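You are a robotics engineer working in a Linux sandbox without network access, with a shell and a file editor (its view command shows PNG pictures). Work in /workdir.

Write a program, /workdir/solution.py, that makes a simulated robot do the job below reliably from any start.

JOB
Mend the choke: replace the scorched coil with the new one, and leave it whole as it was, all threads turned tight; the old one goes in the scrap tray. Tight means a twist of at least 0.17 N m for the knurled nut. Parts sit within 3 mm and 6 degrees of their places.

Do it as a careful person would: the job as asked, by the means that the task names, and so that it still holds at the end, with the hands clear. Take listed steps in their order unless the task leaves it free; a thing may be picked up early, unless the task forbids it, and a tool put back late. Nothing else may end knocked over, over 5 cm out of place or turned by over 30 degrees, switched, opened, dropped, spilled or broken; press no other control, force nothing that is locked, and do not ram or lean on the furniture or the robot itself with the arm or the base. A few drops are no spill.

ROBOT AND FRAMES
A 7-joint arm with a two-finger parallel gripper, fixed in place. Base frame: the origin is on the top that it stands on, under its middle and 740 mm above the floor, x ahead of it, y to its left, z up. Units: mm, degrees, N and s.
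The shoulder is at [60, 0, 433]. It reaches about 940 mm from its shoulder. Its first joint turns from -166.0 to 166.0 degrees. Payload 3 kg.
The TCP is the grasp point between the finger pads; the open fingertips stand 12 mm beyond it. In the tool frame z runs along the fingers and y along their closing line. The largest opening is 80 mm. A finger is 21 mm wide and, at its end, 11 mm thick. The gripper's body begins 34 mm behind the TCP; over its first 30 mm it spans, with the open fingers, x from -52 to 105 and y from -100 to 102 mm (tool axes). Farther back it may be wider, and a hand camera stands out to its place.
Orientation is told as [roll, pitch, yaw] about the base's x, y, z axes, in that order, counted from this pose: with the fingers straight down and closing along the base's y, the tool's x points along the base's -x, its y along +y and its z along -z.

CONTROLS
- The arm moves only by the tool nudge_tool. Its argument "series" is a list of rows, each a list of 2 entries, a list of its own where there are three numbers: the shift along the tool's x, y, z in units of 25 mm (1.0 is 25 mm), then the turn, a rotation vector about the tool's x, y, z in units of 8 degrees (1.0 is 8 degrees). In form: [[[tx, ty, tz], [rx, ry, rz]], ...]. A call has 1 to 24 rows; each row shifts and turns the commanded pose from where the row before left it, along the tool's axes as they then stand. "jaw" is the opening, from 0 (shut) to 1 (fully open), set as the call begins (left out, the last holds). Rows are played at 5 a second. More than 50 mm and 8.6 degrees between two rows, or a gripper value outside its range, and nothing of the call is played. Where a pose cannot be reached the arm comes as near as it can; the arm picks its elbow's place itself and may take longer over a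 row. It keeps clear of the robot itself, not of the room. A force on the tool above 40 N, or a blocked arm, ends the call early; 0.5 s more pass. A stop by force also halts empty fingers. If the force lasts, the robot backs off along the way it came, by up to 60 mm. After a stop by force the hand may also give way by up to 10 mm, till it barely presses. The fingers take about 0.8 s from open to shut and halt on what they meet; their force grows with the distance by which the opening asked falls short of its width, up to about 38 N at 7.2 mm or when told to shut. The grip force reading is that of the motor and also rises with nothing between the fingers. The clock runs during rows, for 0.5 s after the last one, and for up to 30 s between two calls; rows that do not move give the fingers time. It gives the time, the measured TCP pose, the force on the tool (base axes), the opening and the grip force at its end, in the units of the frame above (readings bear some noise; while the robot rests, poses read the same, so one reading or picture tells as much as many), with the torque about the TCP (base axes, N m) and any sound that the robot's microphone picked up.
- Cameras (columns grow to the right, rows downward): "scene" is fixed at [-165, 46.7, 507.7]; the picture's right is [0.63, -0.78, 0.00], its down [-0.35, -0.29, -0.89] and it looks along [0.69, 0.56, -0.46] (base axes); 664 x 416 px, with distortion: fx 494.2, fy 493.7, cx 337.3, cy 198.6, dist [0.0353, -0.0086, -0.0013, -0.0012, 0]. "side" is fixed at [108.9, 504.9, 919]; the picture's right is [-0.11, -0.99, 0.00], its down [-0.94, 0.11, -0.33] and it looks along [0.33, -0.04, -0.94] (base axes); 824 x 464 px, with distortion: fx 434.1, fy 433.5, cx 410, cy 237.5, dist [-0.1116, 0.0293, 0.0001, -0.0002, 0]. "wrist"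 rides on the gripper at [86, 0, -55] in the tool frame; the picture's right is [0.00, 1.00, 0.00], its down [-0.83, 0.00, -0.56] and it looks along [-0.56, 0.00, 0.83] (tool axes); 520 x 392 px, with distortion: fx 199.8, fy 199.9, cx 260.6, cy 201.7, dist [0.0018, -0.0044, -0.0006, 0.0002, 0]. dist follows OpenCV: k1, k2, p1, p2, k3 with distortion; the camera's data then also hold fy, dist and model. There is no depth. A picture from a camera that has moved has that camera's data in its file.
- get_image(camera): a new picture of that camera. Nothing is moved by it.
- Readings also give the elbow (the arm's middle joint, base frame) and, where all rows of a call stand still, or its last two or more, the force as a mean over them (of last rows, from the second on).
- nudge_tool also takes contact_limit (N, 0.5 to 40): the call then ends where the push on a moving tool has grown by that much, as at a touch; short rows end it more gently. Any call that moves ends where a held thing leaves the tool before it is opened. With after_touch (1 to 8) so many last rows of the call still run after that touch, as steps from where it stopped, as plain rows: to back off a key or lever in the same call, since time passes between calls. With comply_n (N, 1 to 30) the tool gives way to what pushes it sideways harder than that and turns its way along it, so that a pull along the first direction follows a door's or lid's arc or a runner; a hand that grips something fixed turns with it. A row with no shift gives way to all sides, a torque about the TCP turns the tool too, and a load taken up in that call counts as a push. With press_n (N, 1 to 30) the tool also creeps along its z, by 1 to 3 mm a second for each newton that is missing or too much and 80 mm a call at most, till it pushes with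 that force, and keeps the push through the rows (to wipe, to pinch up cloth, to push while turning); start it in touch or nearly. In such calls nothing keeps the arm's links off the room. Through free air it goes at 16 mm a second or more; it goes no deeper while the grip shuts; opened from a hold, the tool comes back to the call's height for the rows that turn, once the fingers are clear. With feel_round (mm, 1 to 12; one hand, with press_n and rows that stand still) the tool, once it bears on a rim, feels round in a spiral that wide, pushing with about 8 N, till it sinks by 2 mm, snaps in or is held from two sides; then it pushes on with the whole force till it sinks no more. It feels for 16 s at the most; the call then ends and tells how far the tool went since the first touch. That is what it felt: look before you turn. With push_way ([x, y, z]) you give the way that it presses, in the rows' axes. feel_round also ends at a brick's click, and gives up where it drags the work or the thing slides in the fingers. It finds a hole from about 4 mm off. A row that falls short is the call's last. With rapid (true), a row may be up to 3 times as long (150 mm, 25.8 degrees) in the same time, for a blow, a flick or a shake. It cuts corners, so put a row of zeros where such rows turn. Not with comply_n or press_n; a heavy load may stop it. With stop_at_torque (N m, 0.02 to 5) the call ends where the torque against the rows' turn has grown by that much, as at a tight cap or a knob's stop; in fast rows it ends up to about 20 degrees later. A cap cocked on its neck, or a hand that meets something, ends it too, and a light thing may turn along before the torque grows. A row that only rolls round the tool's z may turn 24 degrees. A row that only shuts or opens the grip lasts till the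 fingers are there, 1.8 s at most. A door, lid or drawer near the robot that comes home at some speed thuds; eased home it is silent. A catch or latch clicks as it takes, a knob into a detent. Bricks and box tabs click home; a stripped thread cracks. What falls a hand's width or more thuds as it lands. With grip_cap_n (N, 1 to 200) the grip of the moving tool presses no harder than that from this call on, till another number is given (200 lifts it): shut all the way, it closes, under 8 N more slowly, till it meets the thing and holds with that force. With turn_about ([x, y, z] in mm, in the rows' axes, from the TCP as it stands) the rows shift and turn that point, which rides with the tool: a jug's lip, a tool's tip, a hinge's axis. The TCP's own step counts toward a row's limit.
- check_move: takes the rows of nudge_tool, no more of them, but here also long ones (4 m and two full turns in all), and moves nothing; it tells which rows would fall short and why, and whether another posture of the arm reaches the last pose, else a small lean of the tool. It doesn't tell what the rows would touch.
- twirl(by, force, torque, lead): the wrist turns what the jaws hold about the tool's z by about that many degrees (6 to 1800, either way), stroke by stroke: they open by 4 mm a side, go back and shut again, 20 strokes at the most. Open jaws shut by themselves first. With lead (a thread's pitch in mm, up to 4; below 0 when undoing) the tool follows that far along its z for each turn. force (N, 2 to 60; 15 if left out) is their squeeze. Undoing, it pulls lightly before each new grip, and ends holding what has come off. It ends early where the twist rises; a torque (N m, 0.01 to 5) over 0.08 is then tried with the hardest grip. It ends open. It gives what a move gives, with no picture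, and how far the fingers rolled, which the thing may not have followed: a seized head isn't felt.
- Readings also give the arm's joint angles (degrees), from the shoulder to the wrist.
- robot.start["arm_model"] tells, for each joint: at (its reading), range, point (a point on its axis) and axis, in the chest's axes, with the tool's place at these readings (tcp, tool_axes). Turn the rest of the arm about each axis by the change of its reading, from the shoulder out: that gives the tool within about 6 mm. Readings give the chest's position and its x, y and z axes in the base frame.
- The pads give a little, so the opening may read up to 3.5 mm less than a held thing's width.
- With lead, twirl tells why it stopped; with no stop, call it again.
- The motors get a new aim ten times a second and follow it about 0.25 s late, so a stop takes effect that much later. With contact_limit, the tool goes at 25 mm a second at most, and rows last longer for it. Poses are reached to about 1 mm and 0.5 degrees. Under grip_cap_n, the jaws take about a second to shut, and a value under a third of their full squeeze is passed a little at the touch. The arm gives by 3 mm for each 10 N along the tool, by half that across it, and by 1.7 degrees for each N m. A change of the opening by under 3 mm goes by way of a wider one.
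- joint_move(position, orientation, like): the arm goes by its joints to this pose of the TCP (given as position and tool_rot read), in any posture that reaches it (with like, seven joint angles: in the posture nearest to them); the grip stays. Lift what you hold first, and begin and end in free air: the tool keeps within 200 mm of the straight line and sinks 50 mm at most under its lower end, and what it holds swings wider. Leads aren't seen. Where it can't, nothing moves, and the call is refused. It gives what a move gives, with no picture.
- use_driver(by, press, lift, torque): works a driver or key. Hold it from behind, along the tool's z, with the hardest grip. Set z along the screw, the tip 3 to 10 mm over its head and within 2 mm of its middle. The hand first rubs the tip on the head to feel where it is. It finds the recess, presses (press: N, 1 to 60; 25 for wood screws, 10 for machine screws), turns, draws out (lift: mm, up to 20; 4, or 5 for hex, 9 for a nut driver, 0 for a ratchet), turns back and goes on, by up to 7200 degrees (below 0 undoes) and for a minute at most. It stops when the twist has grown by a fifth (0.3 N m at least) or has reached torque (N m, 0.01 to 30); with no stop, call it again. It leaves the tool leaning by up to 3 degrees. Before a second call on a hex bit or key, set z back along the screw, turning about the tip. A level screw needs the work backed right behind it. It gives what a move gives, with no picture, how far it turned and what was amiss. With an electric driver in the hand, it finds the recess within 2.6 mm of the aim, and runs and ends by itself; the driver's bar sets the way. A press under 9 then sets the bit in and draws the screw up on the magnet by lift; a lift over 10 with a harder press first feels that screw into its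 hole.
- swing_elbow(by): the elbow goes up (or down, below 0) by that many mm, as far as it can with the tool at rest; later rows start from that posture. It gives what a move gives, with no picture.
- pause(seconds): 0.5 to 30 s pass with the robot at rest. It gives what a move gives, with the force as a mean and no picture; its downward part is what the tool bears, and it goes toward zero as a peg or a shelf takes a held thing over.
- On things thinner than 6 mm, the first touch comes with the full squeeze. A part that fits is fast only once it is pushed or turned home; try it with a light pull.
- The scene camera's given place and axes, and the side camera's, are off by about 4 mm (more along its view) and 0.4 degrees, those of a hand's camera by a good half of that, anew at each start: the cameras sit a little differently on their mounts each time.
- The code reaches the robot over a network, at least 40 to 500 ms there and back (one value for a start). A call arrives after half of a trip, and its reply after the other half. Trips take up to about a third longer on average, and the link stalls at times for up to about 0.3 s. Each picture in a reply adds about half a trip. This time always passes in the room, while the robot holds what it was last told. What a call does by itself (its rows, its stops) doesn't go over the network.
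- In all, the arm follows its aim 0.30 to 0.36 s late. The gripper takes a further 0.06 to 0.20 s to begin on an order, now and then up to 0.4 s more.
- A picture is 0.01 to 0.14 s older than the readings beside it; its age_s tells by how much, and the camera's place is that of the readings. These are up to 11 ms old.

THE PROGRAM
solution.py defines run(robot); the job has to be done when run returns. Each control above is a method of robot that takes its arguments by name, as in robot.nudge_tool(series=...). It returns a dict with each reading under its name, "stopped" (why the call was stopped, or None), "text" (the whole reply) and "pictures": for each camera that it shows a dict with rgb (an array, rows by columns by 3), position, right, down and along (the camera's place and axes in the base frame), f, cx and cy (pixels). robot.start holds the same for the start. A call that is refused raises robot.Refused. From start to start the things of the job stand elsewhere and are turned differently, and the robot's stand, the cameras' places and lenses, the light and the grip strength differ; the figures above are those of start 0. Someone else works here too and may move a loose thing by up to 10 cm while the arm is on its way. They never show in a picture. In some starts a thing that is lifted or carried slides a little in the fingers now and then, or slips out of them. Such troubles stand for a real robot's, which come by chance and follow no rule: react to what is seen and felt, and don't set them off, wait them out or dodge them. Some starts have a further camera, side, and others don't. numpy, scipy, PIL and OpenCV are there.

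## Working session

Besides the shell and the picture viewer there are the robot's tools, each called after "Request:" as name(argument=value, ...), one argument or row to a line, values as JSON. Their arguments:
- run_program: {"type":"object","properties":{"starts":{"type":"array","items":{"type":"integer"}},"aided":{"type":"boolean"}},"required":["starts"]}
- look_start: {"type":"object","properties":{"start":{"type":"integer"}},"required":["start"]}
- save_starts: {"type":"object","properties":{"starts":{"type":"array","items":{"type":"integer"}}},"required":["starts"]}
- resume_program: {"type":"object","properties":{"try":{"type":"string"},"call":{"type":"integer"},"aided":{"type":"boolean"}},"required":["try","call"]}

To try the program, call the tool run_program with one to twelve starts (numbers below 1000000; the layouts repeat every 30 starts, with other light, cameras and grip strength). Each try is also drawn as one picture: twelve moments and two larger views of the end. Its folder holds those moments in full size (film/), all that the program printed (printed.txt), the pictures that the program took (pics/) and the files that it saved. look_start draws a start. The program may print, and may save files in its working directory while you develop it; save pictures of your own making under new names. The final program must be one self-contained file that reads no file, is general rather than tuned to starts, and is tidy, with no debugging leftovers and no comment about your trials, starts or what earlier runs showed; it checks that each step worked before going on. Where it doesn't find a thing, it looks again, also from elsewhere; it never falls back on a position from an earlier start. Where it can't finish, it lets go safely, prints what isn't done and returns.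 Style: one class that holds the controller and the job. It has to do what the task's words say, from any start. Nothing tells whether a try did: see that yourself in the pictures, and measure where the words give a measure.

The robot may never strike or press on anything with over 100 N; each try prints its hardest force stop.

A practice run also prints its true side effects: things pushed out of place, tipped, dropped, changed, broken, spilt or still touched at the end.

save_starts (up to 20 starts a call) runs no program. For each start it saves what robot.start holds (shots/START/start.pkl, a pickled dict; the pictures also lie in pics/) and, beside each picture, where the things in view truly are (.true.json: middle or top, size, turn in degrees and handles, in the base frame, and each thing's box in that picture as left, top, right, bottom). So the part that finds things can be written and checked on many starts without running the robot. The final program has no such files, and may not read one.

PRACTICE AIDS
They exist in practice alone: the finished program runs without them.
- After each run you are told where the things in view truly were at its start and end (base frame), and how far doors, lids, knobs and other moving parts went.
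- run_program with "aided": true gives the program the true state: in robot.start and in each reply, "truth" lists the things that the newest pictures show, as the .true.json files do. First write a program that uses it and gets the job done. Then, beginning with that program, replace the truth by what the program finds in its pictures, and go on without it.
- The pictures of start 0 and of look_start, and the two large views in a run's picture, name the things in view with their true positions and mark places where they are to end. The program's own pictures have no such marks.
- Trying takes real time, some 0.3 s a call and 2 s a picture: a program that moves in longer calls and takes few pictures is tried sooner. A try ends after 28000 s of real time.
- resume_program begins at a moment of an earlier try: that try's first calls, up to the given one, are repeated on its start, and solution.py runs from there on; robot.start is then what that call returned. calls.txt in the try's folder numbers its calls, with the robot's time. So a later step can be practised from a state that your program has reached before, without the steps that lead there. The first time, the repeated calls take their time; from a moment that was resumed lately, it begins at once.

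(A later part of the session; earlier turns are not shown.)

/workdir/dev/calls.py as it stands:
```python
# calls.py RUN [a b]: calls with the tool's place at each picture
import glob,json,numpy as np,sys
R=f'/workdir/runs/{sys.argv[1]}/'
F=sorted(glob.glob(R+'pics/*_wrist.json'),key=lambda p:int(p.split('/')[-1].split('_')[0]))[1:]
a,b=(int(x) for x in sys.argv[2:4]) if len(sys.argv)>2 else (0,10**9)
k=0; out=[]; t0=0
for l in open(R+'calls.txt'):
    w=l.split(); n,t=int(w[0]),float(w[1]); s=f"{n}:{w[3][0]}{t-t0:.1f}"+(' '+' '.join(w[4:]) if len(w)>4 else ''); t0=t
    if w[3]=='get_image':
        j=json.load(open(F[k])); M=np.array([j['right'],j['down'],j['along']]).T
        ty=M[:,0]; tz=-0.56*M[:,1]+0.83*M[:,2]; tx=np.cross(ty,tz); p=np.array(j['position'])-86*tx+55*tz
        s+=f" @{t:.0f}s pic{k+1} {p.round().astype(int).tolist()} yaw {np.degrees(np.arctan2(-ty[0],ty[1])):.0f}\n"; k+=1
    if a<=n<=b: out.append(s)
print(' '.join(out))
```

View /workdir/runs/057_start123/film.png

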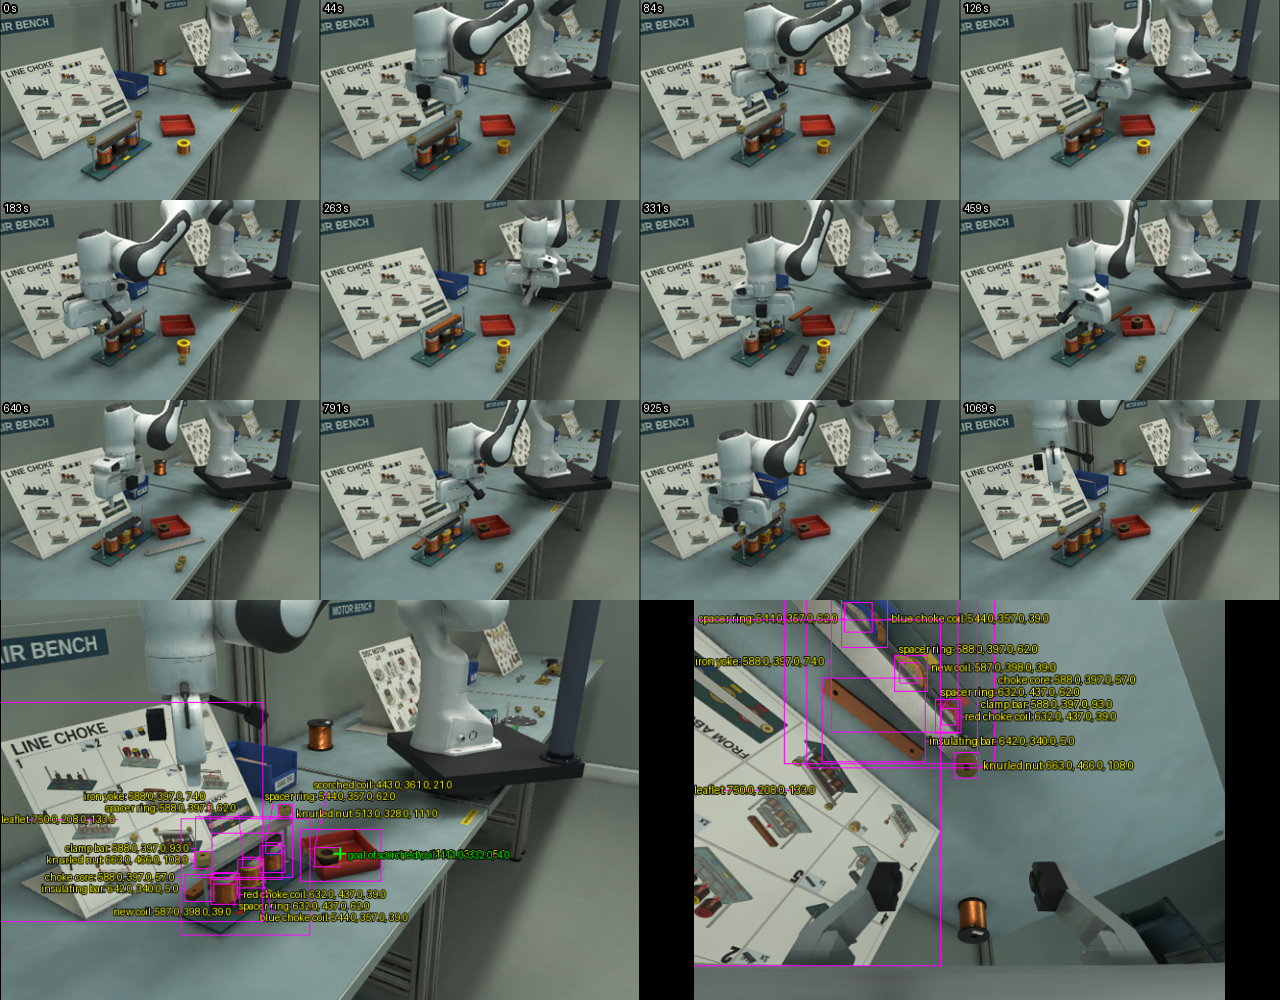

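```bash
cd /workdir && sed -n 1,700p dev/p4_job.py
```

```text
# ----------------------------------------------------------------------------------------- arm

SHOULDER = np.array([60.0, 0.0, 433.0])
UPPER_ARM, FOREARM = 327, 393
WRIST_REACH = (225, 710)      # from the shoulder
ROLL_RANGE = (-98, 202)       # the wrist's range of yaw, counted from the hand's bearing
NUT_REACH = (310, 780)        # radii at which the hand can turn a nut with the fingers down
LEAN_RANGE = np.array([[-30, -32, 0], [30, 45, 0]])     # about the tool's axes, near the bench
CLAMP_MIDDLE = 96             # the height at which the whole choke is gripped
OVER_CHOKE = 145              # a height of the TCP that clears the choke
OVER_ALL = 330                # and one that clears everything on the bench
CLUTTER = 105                 # the height allowed for what is seen to stand up, but is not known
TALL = 280                    # and the most that it may have
THREAD = 6.0                  # turns, of 1 mm each, from a stud's first thread to the nut's seat
TIGHT = 0.27
GRASP_PRICES = {"usual": 0, "square": 40, "rough": 200}
MOUNT_SLACK = (2, 2, 3, 0.2, 0.2, 0.2)
LAYERS = np.arange(12, 121, 12)
STUD_FEET = np.array([[x, 0, 0] for x in STUDS])
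ATTEMPTS = [(0, 0, 0), (0, 0, 0), (0, 0, 0.5), (0, 0, -0.5),    # along, across, twist
            (1, 0, 0), (-1, 0, 0), (0, 1, 0), (0, -1, 0)]

Setback = InterruptedError    # an attempt went wrong; look again and retry


def bearing(point):
    point = np.asarray(point)
    return np.degrees(np.arctan2(point[..., 1], point[..., 0] - SHOULDER[0]))


def radius(point):
    point = np.asarray(point)
    return np.hypot(point[..., 0] - SHOULDER[0], point[..., 1])


def around(distance, direction, height):
    return at_height(SHOULDER + ray(direction) * distance, height)


def overreach(hand, shift=0):
    """How far the wrist is out of its reach, or bent too far back, with the hand in a pose, or in
    each of many, or after each of many shifts."""
    point, fingers = hand[..., :3, 3] + shift, hand[..., :3, 2]
    back = SHOULDER - point + 207 * fingers
    along, across = -(back * fingers).sum(-1), np.linalg.norm(np.cross(back, fingers), axis=-1) - 88
    wrist = np.hypot(along, across)
    span = wrist.clip(*WRIST_REACH)
    corner = np.arccos((FOREARM ** 2 + span ** 2 - UPPER_ARM ** 2) / (2 * FOREARM * span))
    lean = np.arccos(np.clip(-fingers[..., 2], -1, 1))
    bend = np.degrees(corner - np.arctan2(across, along) + 0.3 * lean)
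    return np.abs(wrist - span) + 3 * np.maximum(bend - 18, 0)


def reachable(hand):
    """The same pose, but leaning in or out as far as the arm needs to get there."""
    leans = np.arange(-45, 45.1, 0.5)
    hands = np.tile(hand, (len(leans), 1, 1))
    hands[:, :3, :3] = turn(np.outer(leans, ray(bearing(spot(hand)) + 90))) @ hand[:3, :3]
    return hands[np.argmin(np.abs(leans) + 60 * overreach(hands))]


def hand_at(point, yaw):
    return frame(point, turn(UP * yaw) @ FINGERS_DOWN)


def leaning(point, yaw, pitch):
    return nudged(hand_at(point, yaw), [0, 0, 0, 0, pitch, 0])


def unwound(point, yaw):
    """A yaw as the wrist counts it at a point, without a jump anywhere in its range."""
    middle = bearing(point) + np.mean(ROLL_RANGE)
    return middle + wrap(yaw - middle)


def roll_left(point, yaw):
    """How far the wrist is from the nearer end of its range; below 0 it is beyond it."""
    return np.ptp(ROLL_RANGE) / 2 - np.abs(wrap(yaw - bearing(point) - np.mean(ROLL_RANGE)))


def drawn_back(hand, by):
    return hand @ frame(-by * UP)


def yaw_of(hand):
    axes = hand[:3, :3] @ FINGERS_DOWN
    yaw = np.degrees(np.arctan2(axes[1, 0] - axes[0, 1], axes[0, 0] + axes[1, 1]))
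    return float(unwound(spot(hand), yaw))


def lean_of(hand):
    """The turn about its own axes that has taken the hand from pointing straight down."""
    return turn_between(turn(UP * yaw_of(hand)) @ FINGERS_DOWN, hand[:3, :3])


def route(start, goal, step):
    """Poses of the hand along a straight line, close enough together to be rows.  Its lean does
    not go round with its yaw, since that would wind up the wrist."""
    first, last = (np.r_[spot(hand), yaw_of(hand), hand[:3, :3] @ lean_of(hand)]
                   for hand in (start, goal))
    change = last - first
    count = max(np.linalg.norm(change[:3]) / step, np.linalg.norm(change[3:]) / 8, 1)
    poses = [start]
    for between in np.linspace(first, last, int(np.ceil(count)) + 1)[1:]:
        pose = reachable(frame(between[:3], turn(between[4:])) @ hand_at(UP * 0, between[3]))
        leg = step_between(poses[-1], pose)
        shares = np.linspace(0, 1, int(np.linalg.norm(leg[3:]) / 8.4) + 2)[1:]
        poses += [nudged(poses[-1], leg * share) for share in shares]
    return poses[1:]


@cache
def underside(opening, spacing=5):
    """Points on the lower faces of the fingers and of the gripper's body, on its sides and round
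    the wrist, in the tool frame."""
    gap = opening / 2
    faces = [(-10, 10, gap, gap + 11, 12), (-10, 10, gap, gap + 19, -2),
             (-12, 12, gap, gap + 26, -11), (-13, 13, gap + 15, gap + 56, -22),
             (-28, 28, 0, 104, -33), (-40, 40, 0, 90, -42), (-52, 70, 0, 35, -45),
             (68, 98, 0, 22, -49)]
    faces += [(side * x, side * x, 0, 90, z) for side in (-1, 1)
              for x, z in ((45, -52), (50, -61), (54, -70), (54, -95))]
    wrist = ray(np.arange(0, 360, 30))[:, None] * 52 - np.outer(np.arange(120, 281, 20), UP)
    points = [(x, side * y, z) for x0, x1, y0, y1, z in faces for side in (-1, 1)
              for x in np.linspace(x0, x1, int(np.ceil((x1 - x0) / spacing)) + 1)
              for y in np.linspace(y0, y1, int(np.ceil((y1 - y0) / spacing)) + 1)]
    return np.vstack([points, *wrist])


def intrusion(layers, points):
    """How deep each point is in something, given the reliefs of what begins below each of the
    LAYERS; there is room under what overhangs."""
    index = cells(points)
    layer = np.searchsorted(LAYERS[:-1], points[..., 2] + 6)
    return layers[layer, index[..., 1], index[..., 0]] - points[..., 2]


def failures(part, pose):
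    """A price for each time that about this pose has been of no use with the part."""
    return sum(60 for other in part.tried
               if np.abs(other - pose)[:3, :3].max() < 0.5 and apart(spot(other), spot(pose)) < 40)


def righting(in_hand):
    """The lean that brings a held part as near to upright as the bench allows, and the tilt
    that is left."""
    wanted = turn_between(FINGERS_DOWN, in_hand[:3, :3].T)
    lean = wanted.clip(*LEAN_RANGE)
    return lean, float(np.linalg.norm(wanted - lean))


def standing(part, in_hand, foot, yaw):
    """The hand's pose that stands a held part on a point."""
    hand = hand_at(UP * 0, yaw) @ frame(UP * 0, turn(righting(in_hand)[0]))
    lowest = apply(hand @ in_hand, part.points)[:, 2].min()
    return frame(foot - at_height(apply(hand @ in_hand, part.waist), lowest), hand[:3, :3])


def grasps(part):
    """All the ways to have a loose part between the pads with the hand about upright.  Their kind
    is "usual" (as on the choke), "square" (pads flat on its sides) or "rough" (just anyhow), and
    leeway is how much higher the hand may stay."""
    shifts = [0] if part.round else np.linspace(-1, 1, 9) * (part.length / 2 - 12)
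    pitches = range(-180, 180, 15) if part.round else range(-45, 46, 15)
    vectors = [[0, pitch, 0] for pitch in pitches] + [[-90, 0, 0], [90, 0, 0]]
    ways = [("square", pose, pivoted(pose, part.waist, vector) @ frame(part.waist, FINGERS_DOWN))
            for pose in alike(part, part.pose) for vector in vectors]
    ways += [("usual", pose, pose @ part.grip) for pose in alike(part, part.pose)]
    waist = apply(part.pose, part.waist)
    ways += [("rough", part.pose, reachable(leaning(waist, heading(part.pose) + yaw, pitch)))
             for yaw in range(0, 360, 15 if part.round else 180) for pitch in range(-30, 46, 15)]
    for kind, pose, hand in ways:
        lean = lean_of(hand)
        if (hand[2, 2] > 0 or np.abs(lean - lean.clip(*LEAN_RANGE)).max() > 2
                or roll_left(spot(hand), yaw_of(hand)) < 0.5 * np.linalg.norm(lean)):
            continue
        width = float(np.ptp(apply(pose, part.points) @ hand[:3, 1]))
        price = GRASP_PRICES[kind] + 0.3 * np.linalg.norm(lean)
        if kind == "usual" and not part.round:
            price += 30 * swapped(pose, part.pose)
        if kind == "rough":
            price += 2 * (width - part.width)
        leeway = 3.5 if kind == "usual" else 12 * abs(hand[2, 2]) + 10 * abs(hand[2, 0]) - 1.5
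        for shift in [0] if kind == "usual" else shifts:
            yield Record(kind=kind, pose=pose, hand=frame(pose[:3, 0] * shift) @ hand, width=width,
                         price=price + 0.5 * abs(shift), leeway=leeway)


def tops(part):
    """Points on top of a loose part where a fingertip may press, the middle one first."""
    own = apply(part.pose, part.points)
    if part.round:
        top = own[own[:, 2] > own[:, 2].max() - 2]
        return top.mean(0) + 0.75 * np.vstack([UP * 0, top[::1 + len(top) // 8] - top.mean(0)])
    slices = [own[np.abs(part.points[:, 0] - share * part.length) < 6]
              for share in (0, -0.2, 0.2, -0.4, 0.4)]
    return [points[points[:, 2] > points[:, 2].max() - 2].mean(0) for points in slices]


class ChokeRepair:
    """The controller and the job."""

    def __init__(self, robot):
        self.robot, self.reading = robot, robot.start
        self.aim, self.doubt, self.cramps = self.tool(), 0.1, 0
        self.mount = inverse(self.tool()) @ view_of(robot.start["pictures"]["wrist"]).camera
        self.views, self.trail = [], []
        self.choke = self.bench = self.free = None
        self.held = self.in_hand = None
        self.held_width, self.held_as_usual = 0.0, False
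        self.nuts = [nut_on(x) for x in STUDS]
        self.bars = bars()
        self.rings = [ring_on(x) for x in LEGS]
        self.coils = [coil_on(x, "coil") for x in LEGS]
        self.new_coil, self.tray = coil_on(0, "new coil"), scrap_tray()
        self.new_coil.place = self.tray.place = "lost"
        self.parts = [*self.nuts, *self.bars, *self.rings, *self.coils, self.new_coil, self.tray]

    # ---------------------------------------------------------------------------------- moving

    def tool(self):
        axes = Rotation.from_euler("xyz", self.reading["tool_rot"], degrees=True).as_matrix()
        return frame(self.reading["position"], axes @ FINGERS_DOWN)

    def yaw(self):
        return yaw_of(self.aim)

    def fell_short(self):
        return "out of reach" in self.reading["text"]

    def play(self, poses, **options):
        """Take the commanded pose through these poses; False if the arm stopped before the end."""
        for first in range(0, len(poses), 24):
            batch = poses[first:first + 24]
            steps = np.array([step_between(a, b) for a, b in zip([self.aim, *batch], batch)])
            rows = (steps.reshape(-1, 2, 3) / [[25], [8]]).round(5).tolist()
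            self.reading = self.robot.nudge_tool(series=rows, **options)
            stopped = self.reading["stopped"] or self.fell_short()
            if stopped or "press_n" in options:
                self.aim, self.doubt = self.tool(), 4.0
            else:
                self.aim = batch[-1]
                self.doubt += 0.3 * (np.linalg.norm(steps[:, :3], axis=1).sum() / 300) ** 2
            self.check_hold()
            if stopped:
                return False
            if np.linalg.norm(spot(self.tool()) - spot(self.aim)) > 18:
                self.doubt = 4.0
                return False
        return True

    def check_hold(self):
        part = self.held
        if part and self.reading["opening"] < self.held_width - 6:
            part.pose, part.place, self.held = self.tool() @ self.in_hand, "lost", None
            raise Setback(f"the {part.name} slipped out of the fingers")

    def reckon(self):
        """Rows are relative, so the commanded pose is reckoned; draw it to the measured one."""
        gain = self.doubt / (self.doubt + 1)
        self.aim = nudged(self.aim, gain * step_between(self.aim, self.tool()))
        self.doubt *= 1 - gain

    def sweep(self, poses, **options):
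        """Go through poses in free air."""
        if not self.play(poses, **options):
            raise Setback("the arm was stopped on its way")
        self.reckon()

    def move(self, goal, step, **options):
        return self.play(route(self.aim, goal, step), **options)

    def glide(self, goal, step=45, **options):
        self.sweep(route(self.aim, goal, step), **options)

    def home_in(self, goal):
        """Close what gap is left between the measured pose and a goal."""
        for _ in range(2):
            if np.linalg.norm(spot(self.tool()) - spot(goal)) > 1.2:
                self.doubt += 3
                self.reckon()
                self.move(goal, 2, contact_limit=5)

    def rise(self, height):
        if self.aim[2, 3] < height - 1:
            self.glide(lifted_to(self.aim, height), step=30 if self.held else 45)

    def roll(self, by, lead=0.0, **options):
        """Turn about the fingers (anticlockwise from above), once they have opened or shut;
        lead is a rise at the end."""
        count = max(1, int(np.ceil(abs(by) / 23.9)))
        poses = [nudged(self.aim, [0, 0, 0, 0, 0, -by * (i + 1) / count]) for i in range(count)]
        if "jaw" in options:
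            poses.insert(0, self.aim)
        if lead:
            poses.append(raised(poses[-1], lead))
        return self.play(poses, **options)

    def set_jaw(self, opening):
        self.play([self.aim] * 2, jaw=min(opening / 80, 1))

    def lower(self, goal, careful, force=3.0, fine=2.0):
        """Go down to a pose, the last stretch slowly; True if something was touched."""
        brink = raised(goal, careful)
        poses = route(self.aim, brink, 5) if self.aim[2, 3] > brink[2, 3] + 1 else [self.aim]
        return not self.play(poses + route(poses[-1], goal, fine), contact_limit=force)

    def by_joints(self, point, roll):
        """Go by the joints into a posture with the elbow upright; False if there is no way."""
        towards = float(bearing(point))
        try:
            self.reading = self.robot.joint_move(
                position=point.tolist(), orientation=[0, 0, float(wrap(towards + roll))],
                like=[towards, -15, 0, 145, 0, 50, -roll])
        except self.robot.Refused:
            return False
        self.aim, self.doubt = self.tool(), 1.0
        return True

    def swing(self, point):
        """Go to a point high over the bench; if the stand's mast is in the way, pass inside it."""
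        towards = bearing(spot(self.aim))
        detours = [around(200, towards + side, 700) for side in (35, 70, 0, -35, -70)]
        if not self.by_joints(point, -90):
            if not any(self.by_joints(via, -90) and self.by_joints(point, -90) for via in detours):
                raise Setback("the arm finds no way to the bench")
< truncated lines 329-428 >
...)

    def loose(self, without=None):
        """The parts that lie about at known places, in the base frame."""
        return [(part.pose, solid) for part in self.parts for solid in part.solids
                if part.place in ("bench", "tray", "astray") and part is not without]

    def scene(self, without=None):
        """Everything whose place is known, in the base frame."""
        choke = [(self.choke @ pose, solid) for pose, solid in self.assembly(without)]
        return choke + self.loose(without)

    def relief(self, without=None, rim=CLUTTER, below=np.inf):
        """The known things that begin below a height, and the unknown ones, which rise steeply
        from the height of their rims."""
        known = [(pose, solid) for pose, solid in self.scene(without) if pose[2, 3] < below]
        return np.maximum(relief_of(known), np.clip(2 * room(self.free), rim, TALL) * ~self.free)

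    def search_choke(self, views, centre, reach, mount_slack=(0,) * 6):
        """The best fit of the choke within reach of a point, or None if there is no good one."""
        body = self.assembly()
        poses = candidates(views, body, [(np.eye(4), range(0, 180, 3))], centre, reach,
                           3, 2 + reach // 100)
        if self.choke is not None:
            facing = heading(self.choke)
            poses = [self.choke] + [upright(spot(pose), facing + wrap(heading(pose) - facing, 180))
                                    for pose in poses]
        fits = [fit(views, body, pose, (5, 5, 0, 0, 0, 3), (), mount_slack) for pose in poses]
        best = max(fits, key=lambda found: found.score + 0.03 * (found is fits[0]))
        return best if best.score > 0.38 and best.count > 250 else None

    def check_choke(self, view):
        """A setback, and a new study, if the picture does not show the choke where it was."""
        found = self.search_choke([view], spot(self.choke), 125)
        if found:
            feet = apply(inverse(self.choke) @ found.pose, STUD_FEET)
            if np.abs(feet - STUD_FEET).max() <= 2.5:
                return
        self.study_choke()
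        raise Setback("the choke was not where it had been")

    def weigh_up(self, part, views, pose, slack):
        """Fit a part; its score is nil unless enough of it shows, in the right colour, and clear
        of the bench and of the other things."""
        others = [(place, solid) for place, solid in self.scene(part) if not solid.hollow]
        found = fit(views, placed(part.solids), pose, slack, others)
        inner = apply(found.pose, part.face - 4 * UP)
        sunk = apply(found.pose, part.points)[:, 2].min() < -4.5 or (
            part is not self.tray and hidden(inner, inner + 0.01 * UP, others).mean() > 0.3)
        face = apply(found.pose, part.face)
        if sunk or found.count < 40 or not part.tint(*colour_at(views, face)):
            found.score = 0.0
        return found

    def see(self, part, views, centre, reach):
        """Find a part that stands on the bench within reach of a point."""
        tray = part is self.tray
        yaws = [0] if part.round else range(0, 90 if tray else 180, 3)
        poses = candidates(views, placed(part.solids), [(np.eye(4), yaws)], centre, reach,
                           3 if tray else 2, 6, part.tint)
        if part.place == "bench":
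            poses.append(part.pose)
        slack = (6, 6, 0, 0, 0, 0 if part.round else 4)
        taken = relief_of(self.scene(part)) > 6
        fits = [self.weigh_up(part, views, pose, slack) for pose in poses
                if tray or not look_up(taken, spot(pose))]
        fits = [found for found in fits if found.score > (0.3 if tray else 0.42)]
        if not fits:
            return False
        best = max(fits, key=lambda found: (
            found.score - 0.0007 * min(apart(spot(found.pose), centre), 150)))
        part.pose = best.pose if part.pose is None else nearest_alike(part, best.pose, part.pose)
        part.place = "bench"
        return True

    def was_there(self, part, found):
        """Whether a weak fit off the clear bench suits the first pictures too, as a label would."""
        if merit(found) > 0.5 or look_up(self.bench, spot(found.pose)):
            return False
        before = fit(self.views, placed(part.solids), found.pose, (2, 2, 2, 3, 3, 0), self.scene())
        return before.score > 0.5 * found.score

    def locate(self, part, views, centre, reach, *guesses):
        """The best fits, at different places, of a part that may have come to rest in any way.
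        Close by it may lie on anything; what has rolled far is low down.  Glints can mislead as to
        how a round part lies, so those get a second search."""
        relief = relief_of(self.scene(part))
        support = np.minimum(spread(relief, part.length / 2) + 3, 115 if reach < 200 else 11)
        limits = np.dstack([relief - part.width / 2, support])
        slack = (4, 4, 4, 10, 10, 0) if part.round else (4, 4, 4, 10, 3, 3)
        beyond = room(self.bench | self.free)

        def search(centre, reach):
            poses = candidates(views, placed(part.solids), attitudes(part), centre, reach, 2.5, 25,
                               part.tint, limits)
            poses += [pose for pose in (self.seat_of(part), *guesses)
                      if apart(spot(pose), centre) < reach + 15]
            fits = [self.weigh_up(part, views, pose, slack) for pose in poses]
            best = []
            for found in sorted(fits, key=merit, reverse=True):
                point = spot(found.pose)
                if (merit(found) > 0.2 and look_up(beyond, point) < 15
                        and all(apart(point, spot(other.pose)) > 25 for other in best)
                        and not self.was_there(part, found)):
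                    best.append(found)
            return best[:3]

        fits = search(centre, reach)
        if part.round:
            fits = [max([found, *search(spot(found.pose), 20)], key=merit) for found in fits]
        return sorted(fits, key=lambda found: (
            -merit(found) - 0.15 * look_up(self.free, spot(found.pose))))

    def settle(self, part, pose):
        """Note where a part has been found."""
        pose = min(alike(part, pose), key=lambda pose: tilt(pose) + swapped(pose, part.pose))
        lowest = apply(pose, part.points)[:, 2].min()
        part.pose, part.place = raised(pose, -lowest if lowest < 2 else 1), "astray"
        if tilt(pose) < 6 and lowest < 2 and pose[2, 3] < 3:
            part.pose, part.place = upright(at_height(spot(pose), 0), heading(pose)), "bench"
        elif tilt(pose) < (8 if part.round else 3) and self.off_seat(part, part.pose) < 3.5:
            part.place = "seat"

    def on_seat(self, part, views):
        slack = (2, 2, 2, 0, 0, 0) if part.round else (2, 2, 2, 0, 2, 1)
        found = self.weigh_up(part, views, self.seat_of(part), slack)
        return found.score > 0.35 and self.off_seat(part, found.pose) < 3

    def look_over(self, point, height):
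        """Pictures all round from as nearly above a point as the hand can turn freely."""
        clear = self.bench & (radius(GRID) > 330) & (radius(GRID) < 800 - height / 4)
        spots = GRID[clear & ((room(~self.free) > 100) | (height >= OVER_ALL))]
        nearest = spots[np.linalg.norm(spots - at_height(point, 0), axis=1).argmin()]
        return self.look_round(at_height(nearest, height), bearing(nearest) + 5)

    def hunt(self, part):
        """Look for a lost part from above where it last was, then from further up and off.  If
        it shows clearly nowhere, a doubtful sighting is followed up, but three times at most."""
        last = apply(part.pose, part.waist)
        stations = [(last, 165, 140), (last, OVER_ALL, 330), (last, 200, 180)]
        stations += [(around(520, np.clip(bearing(last) + side, -100, 95), 0), OVER_ALL, 350)
                     for side in (0, 40, -40)]
        doubtful = []
        for centre, height, reach in stations:
            views = self.look_over(centre, height)
            for found in self.locate(part, views, centre, reach):
                point = apply(found.pose, part.waist)
                if height > 165 or apart(point, centre) > 70:
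                    if merit(found) < (0.25 if height > 165 else 0.3):
                        continue
                    views = self.look_over(point, 165)
                    closer = self.locate(part, views, point, 30, found.pose)
                    found = max(closer, key=merit, default=None)
                if found and merit(found) > 0.38:
                    self.settle(part, found.pose)
                    return self.recheck_near(part, views)
                if found and merit(found) > 0.3:
                    doubtful.append(found)
        part.doubts += 1
        if not doubtful or part.doubts > 3:
            raise RuntimeError(f"the {part.name} is nowhere to be seen")
        self.settle(part, min(doubtful, key=lambda found: apart(spot(found.pose), last)).pose)

    def recheck_near(self, part, views):
        """A part that fell or was dragged may have knocked its neighbours aside."""
        for other in self.parts:
            near = 60 + (part.length + other.length) / 2
            if (other.place == "bench" and other is not part
                    and apart(spot(other.pose), spot(part.pose)) < near):
                self.see(other, views, spot(other.pose), 50)

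    def first_bearing(self):
        """Toward the reddest spot in the first pictures, which is likely to be the tray."""
        redness = np.zeros(GRID.shape[:2], np.float32)
        for picture in self.robot.start["pictures"].values():
            view = view_of(picture)
            where = project(view, GRID + UP * 15)
            r, g, _ = sample(view.image, where, border=cv2.BORDER_CONSTANT).T
            redness += (r > 1.6 * g + 10).T
        redness = cv2.GaussianBlur(redness, (0, 0), 30 / CELL) * (radius(GRID) < 850)
        return float(bearing(GRID.reshape(-1, 3)[redness.argmax()])) if redness.any() else 0.0

    def survey(self):
        """Look all round from above until the choke, the new coil and the tray are found."""
        self.rise(390)
        first = self.first_bearing()
        for towards in np.clip(first + np.array([0, 50, -50, 100, -100]), -100, 95):
            self.swing(around(410, towards, 390))
            views = self.look_round(spot(self.aim), self.yaw())
            self.views += views
            centre = around(500, towards, 0)
            found = self.choke is None and self.search_choke(views, centre, 400, MOUNT_SLACK)
            if found:
                self.choke = found.pose
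                self.reseat_camera(found.mount, self.views)
            if self.choke is not None:
                wanted = [part for part in (self.tray, self.new_coil) if part.place == "lost"]
                if all([self.see(part, views, centre, 450) for part in wanted]):
                    return
        raise RuntimeError("the choke, the new coil and the tray were not all found")

    def study_choke(self):
        """Look at the choke from above and then from several sides: this places it, and the camera
        on the hand.  Parts that were put back may sit a little off, so they are left out."""
        for side in (0, 180, 90):
            point = at_height(spot(self.choke), OVER_ALL)
            yaw = self.nearest_yaw(point, self.yaw() + side + np.array([0, 70]))
            self.travel(hand_at(point, yaw))
            overview = self.look()
            found = self.search_choke([overview], spot(self.choke), 200)
            if found:
                break
        else:
            raise Setback("the choke is not where it was")
        self.choke = found.pose
        views = self.look_round(at_height(spot(self.choke), 175), heading(self.choke))
        put_back = [part for part in self.parts if part.pose is not None and part.place == "seat"]
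        covers = [(self.seat_of(part), solid) for part in put_back for solid in part.solids]
        found = fit(views, self.assembly(*put_back), self.choke, (5, 5, 0, 0, 0, 3), covers,
                    MOUNT_SLACK, spans=(14, 8, 4, 2.5))
        if found.score < 0.42:
            raise Setback("the choke does not look the same from all sides")
        self.choke = found.pose
        if self.bench is None:
            self.views += [overview, *views]
        self.reseat_camera(found.mount, self.views)
        return views

    def scorched_leg(self, views):
        """The index of the coil whose winding is darkest, as seen from the choke's long sides."""
        sideways = [view for view in views
                    if abs(wrap(heading(view.tool) - heading(self.choke), 180)) > 45]
        winding = ray(np.arange(0, 360, 15))[:, None] * 22 + np.outer([6, 12, 18, 24], UP)

        def brightness(coil, view):
            points = apply(self.choke, winding.reshape(-1, 3) + coil.seat)
            return colour_at([view], points[~hidden(points, spot(view.camera), self.scene())])[0]

        return int(np.argmin([max(brightness(coil, view) for view in sideways)
                              for coil in self.coils]))

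    # -------------------------------------------------------------------------------- planning

    def seat_yaws(self, part):
        """Bars are held lengthwise, and the same way round each time; rings and coils askew,
        which keeps the camera off the studs."""
        point = spot(self.seat_of(part))
        if part.threaded:
            return [float(bearing(point) + ROLL_RANGE[1])]
        for sides in ([part.facing], (35, 145, 215, 325) if part.round else (0, 180)):
            yaws = [heading(self.choke) + side for side in sides if side is not None]
            yaws = [float(unwound(point, yaw)) for yaw in yaws if roll_left(point, yaw) >= 0]
            if yaws:
                return yaws

    def booked(self, part, rim=CLUTTER):
        """The relief, with the other parts' places and the room that the fingers need there."""
        relief = self.relief(part, rim)
        for other in self.parts:
            pose = other.pose if other.place == "bench" else other.park
            if other is not part and other is not self.tray and pose is not None:
                area = stamp(patch(pose, other.length, other.width))
                area |= stamp(patch(pose, 22, other.width + 30))
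                relief = np.maximum(relief, area * np.float32(other.height))
        return relief

    def parking_costs(self, part, in_hand, feet, yaw, reliefs):
        """What speaks against standing a part at these points.  There should be room for the
        next grip too: the usual one or, till the part is upright, one that leans either way."""
        hand = standing(part, in_hand, UP * 0, yaw)
        hands = [(np.inf, hand)]
        if righting(in_hand)[1] > 20:
            hands += [(200, leaning(spot(hand), yaw, pitch)) for pitch in LEAN_RANGE[:, 1]]
```

```bash
cd /workdir && python3 dev/calls.py 057_start123 200 440
```

```text
200:n3.2 201:n2.1 202:n1.4 203:n1.4 204:g0.0 @435s pic33 [590, 401, 161] yaw 76
 205:n2.9 206:n1.5 207:n1.2 208:g0.1 @441s pic34 [498, 512, 100] yaw -124
 209:n4.9 210:n0.9 211:n1.6 212:n1.8 213:n2.0 214:n1.0 215:n3.1 216:n2.6 217:n1.4 218:n1.1 219:g0.1 @461s pic35 [586, 401, 160] yaw -139
 220:n2.8 221:n2.2 222:n1.2 223:g0.1 @468s pic36 [412, 189, 99] yaw 41
 224:n5.1 225:n1.0 226:n1.4 227:n1.8 228:n3.2 229:n1.4 230:n3.2 231:n1.9 232:n1.4 233:n1.1 234:g0.1 @489s pic37 [588, 399, 161] yaw 41
 235:n3.0 236:n2.4 237:n1.2 238:g0.1 @496s pic38 [247, 310, 99] yaw -124
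 239:n5.1 240:n1.0 241:n1.5 242:n1.6 243:n1.6 244:n1.6 245:g0.1 @508s pic39 [242, 300, 166] yaw -116
 246:n1.8 247:n1.0 248:g0.1 @511s pic40 [240, 301, 167] yaw 154
 249:n1.6 250:n1.0 251:g0.0 @514s pic41 [240, 302, 166] yaw 64
 252:n1.7 253:n0.9 254:g0.1 @517s pic42 [240, 300, 166] yaw -26
 255:n26.0 256:g0.1 @543s pic43 [183, 319, 167] yaw -16
 257:n1.6 258:n1.0 259:g0.1 @545s pic44 [180, 321, 167] yaw 74
 260:n1.6 261:n0.9 262:g0.1 @548s pic45 [179, 321, 166] yaw 164
 263:n1.6 264:n1.0 265:g0.1 @551s pic46 [181, 320, 167] yaw -106
 266:n10.1 267:n1.2 268:g0.0 @562s pic47 [167, 275, 98] yaw -125
 269:n5.0 270:n1.6 271:n1.8 272:n5.3 273:n1.0 274:n1.1 275:n1.2 276:n1.1 277:n1.0 278:n0.9 279:n1.4 280:n1.2 281:n2.0 282:n1.2 283:n1.0 284:n1.1 285:n1.0 286:n1.7 287:n1.1 288:n1.0 289:n1.0 290:n0.9 291:n1.3 292:n1.0 293:n1.0 294:n1.3 295:n1.0 296:n1.6 297:n1.2 298:n1.0 299:n1.1 300:n1.0 301:n1.1 302:n1.0 303:n1.0 304:n1.5 305:n1.5 306:n1.0 307:n1.0 308:n1.0 309:n1.1 310:n1.2 311:n1.2 312:n1.0 313:n2.9 314:n0.9 315:n3.3 316:n1.4 317:n2.2 318:n1.6 319:g0.0 @634s pic48 [588, 400, 332] yaw -170
 320:n3.0 321:g0.1 @637s pic49 [587, 398, 178] yaw -138
 322:n1.6 323:n1.0 324:g0.1 @640s pic50 [588, 399, 176] yaw 132
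 325:n1.6 326:n0.9 327:g0.1 @642s pic51 [589, 399, 176] yaw 42
 328:n1.9 329:n0.9 330:g0.1 @645s pic52 [589, 398, 177] yaw -48
 331:n1.8 332:n3.3 333:n1.5 334:n1.2 335:g0.1 @653s pic53 [434, 454, 100] yaw -170
 336:n5.4 337:n0.9 338:n1.6 339:n1.8 340:n2.5 341:n1.1 342:n3.0 343:n2.6 344:n2.3 345:n1.0 346:n3.0 347:n1.3 348:n1.0 349:n3.0 350:n1.4 351:n0.9 352:n3.0 353:n3.0 354:n2.4 355:n0.9 356:n3.0 357:n3.1 358:n2.4 359:n0.9 360:n2.7 361:n1.4 362:n1.0 363:n2.9 364:n2.8 365:n1.3 366:n1.2 367:g0.1 @718s pic54 [597, 403, 159] yaw -138
 368:n2.8 369:n1.2 370:g0.0 @722s pic55 [430, 539, 102] yaw -121
 371:n5.1 372:n1.4 373:n1.8 374:n3.0 375:n0.9 376:n2.7 377:n1.5 378:n8.5 379:n3.8 380:n3.7 381:n4.0 382:n3.8 383:n4.1 384:n4.0 385:n4.2 386:n3.8 387:n4.3 388:n3.8 389:n4.3 390:n3.9 391:n3.6 392:n1.1 393:n1.4 394:n1.2 395:n2.1 396:n1.7 397:n3.0 398:n2.0 399:n1.4 400:g0.1 @812s pic56 [452, 570, 102] yaw -120
 401:n5.2 402:n1.5 403:n1.8 404:n2.8 405:n1.0 406:n1.0 407:n2.4 408:n1.8 409:n3.8 410:n4.2 411:n4.0 412:n4.1 413:n4.2 414:n3.8 415:n4.2 416:n4.3 417:n4.2 418:n3.8 419:n4.1 420:n3.8 421:n3.8 422:n1.1 423:n1.4 424:n1.2 425:n1.7 426:n1.0 427:n3.1 428:n0.9 429:g0.1 @893s pic57 [664, 463, 160] yaw -120
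 430:n3.7 431:n1.6 432:n0.9 433:n1.0 434:n1.0 435:n0.9 436:n1.0 437:n0.9 438:n1.0 439:n1.0 440:n0.9
```

```bash
cd /workdir && sed -n 326,432p dev/p4_job.py
```

```text
        if not self.by_joints(point, -90):
            if not any(self.by_joints(via, -90) and self.by_joints(point, -90) for via in detours):
                raise Setback("the arm finds no way to the bench")

    def raise_elbow(self):
        """Rows let the elbow drift to one side, where it can bring the arm against the robot."""
        for _ in range(2):
            with suppress(self.robot.Refused):
                self.robot.swing_elbow(by=400)
        self.play([self.aim])

    def wrist_turned_over(self):
        return abs(self.reading["joint angles"][4]) > 100

    def untwist(self, cramped=False):
        """Take up the plain posture again if it is cramped, or if a joint has turned over.  Where
        the hand cannot rise straight up for that, the whole arm rises about its shoulder."""
        angles = self.reading["joint angles"]
        if cramped or (angles[1] < -10 and abs(angles[2]) > 80) or self.wrist_turned_over():
            if not self.move(lifted_to(self.aim, max(self.aim[2, 3], OVER_ALL)), 45):
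                self.raise_elbow()
                axis = ray(bearing(spot(self.aim)) - 90)
                self.sweep([pivoted(np.eye(4), SHOULDER, axis * by) @ self.aim
                            for by in np.linspace(2.5, 25, 10)], contact_limit=5)
            self.swing(around(410, bearing(spot(self.aim)), 390))

    def least_height(self, goal):
        """OVER_ALL if the way to a pose passes closer to something tall than its ends lie."""
        if self.free is None:
            return 0
        way = look_up(room(~self.free), np.linspace(spot(self.aim), spot(goal), 30))
        return OVER_ALL * (way.min() < min(way[0], way[-1], 100) - 25)

    def travel(self, goal, **options):
        """Take the empty hand up, across and down to a pose in free air."""
        self.untwist()
        turning = yaw_of(goal) - self.yaw()
        if apart(spot(self.aim), spot(goal)) > 15 or abs(turning) > 10:
            height = max(OVER_CHOKE, goal[2, 3], self.least_height(goal))
            self.rise(height)
            if abs(turning) > 45:
                low, high = bearing(spot(self.aim)) + np.array(ROLL_RANGE)
                self.roll(np.clip(yaw_of(goal), low, high) - self.yaw())
            self.glide(lifted_to(goal, height), **options)
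            if height - goal[2, 3] < 1:
                return
        self.glide(goal, step=30, **options)

    def carry(self, goal, floor=30):
        """Take the held part to just above a pose of the hand, as low as the things on the way
        allow, so that it cannot fall far."""
        relief = np.maximum(spread(self.relief(), 15), floor)
        points = np.vstack([underside(self.held_width, 10), apply(self.in_hand, self.held.points)])
        way = [self.aim, *route(self.aim, goal, 30)]
        need = np.array([hand[2, 3] + overlap(relief, apply(hand, points)) + 12 for hand in way])
        need = np.maximum(maximum_filter1d(need, 3), self.least_height(goal))
        need[0] = max(need[0], self.aim[2, 3])
        heights = np.minimum(np.maximum.accumulate(need), np.maximum.accumulate(need[::-1])[::-1])
        poses = [self.aim]
        for hand, height in zip(way, heights):
            poses += route(poses[-1], lifted_to(hand, height), 40)
        self.sweep(poses[1:])

    def nearest_yaw(self, point, yaws):
        yaws = [float(unwound(point, yaw)) for yaw in yaws if roll_left(point, yaw) >= 0]
        return min(yaws, key=lambda yaw: abs(yaw - self.yaw()))

    # ---------------------------------------------------------------------------------- seeing

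    def look(self):
        view = view_of(self.robot.get_image(camera="wrist")["pictures"]["wrist"])
        view.tool = self.tool()
        view.camera = view.tool @ self.mount
        mask_hand(view, view.tool, self.reading["opening"])
        return view

    def look_round(self, point, facing):
        """Pictures from one point, with the hand turned to each side that the wrist allows."""
        yaws = sorted(unwound(point, yaw) for yaw in facing + np.arange(0, 360, 90)
                      if roll_left(point, yaw) >= 0)
        views = []
        for yaw in yaws[::1 if self.yaw() < np.mean(yaws) else -1]:
            self.travel(hand_at(point, yaw), jaw=1)
            views.append(self.look())
        return views

    def reseat_camera(self, step, views):
        self.mount = nudged(self.mount, step)
        for view in views:
            view.camera = view.tool @ self.mount

    def assembly(self, *without):
        """The core and the parts that are on it, in the choke's frame."""
        seated = [part for part in self.parts
                  if part.place == "seat" and not any(part is other for other in without)]
        return placed(CORE) + [(frame(part.seat + UP * part.off), solid)
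                               for part in seated for solid in part.solids]

    def seat_of(self, part):
        return self.choke @ frame(part.seat + UP * part.off)

    def off_seat(self, part, pose):
        return np.linalg.norm(spot(pose) - spot(self.seat_of(part)))

    def loose(self, without=None):
        """The parts that lie about at known places, in the base frame."""
        return [(part.pose, solid) for part in self.parts for solid in part.solids
```

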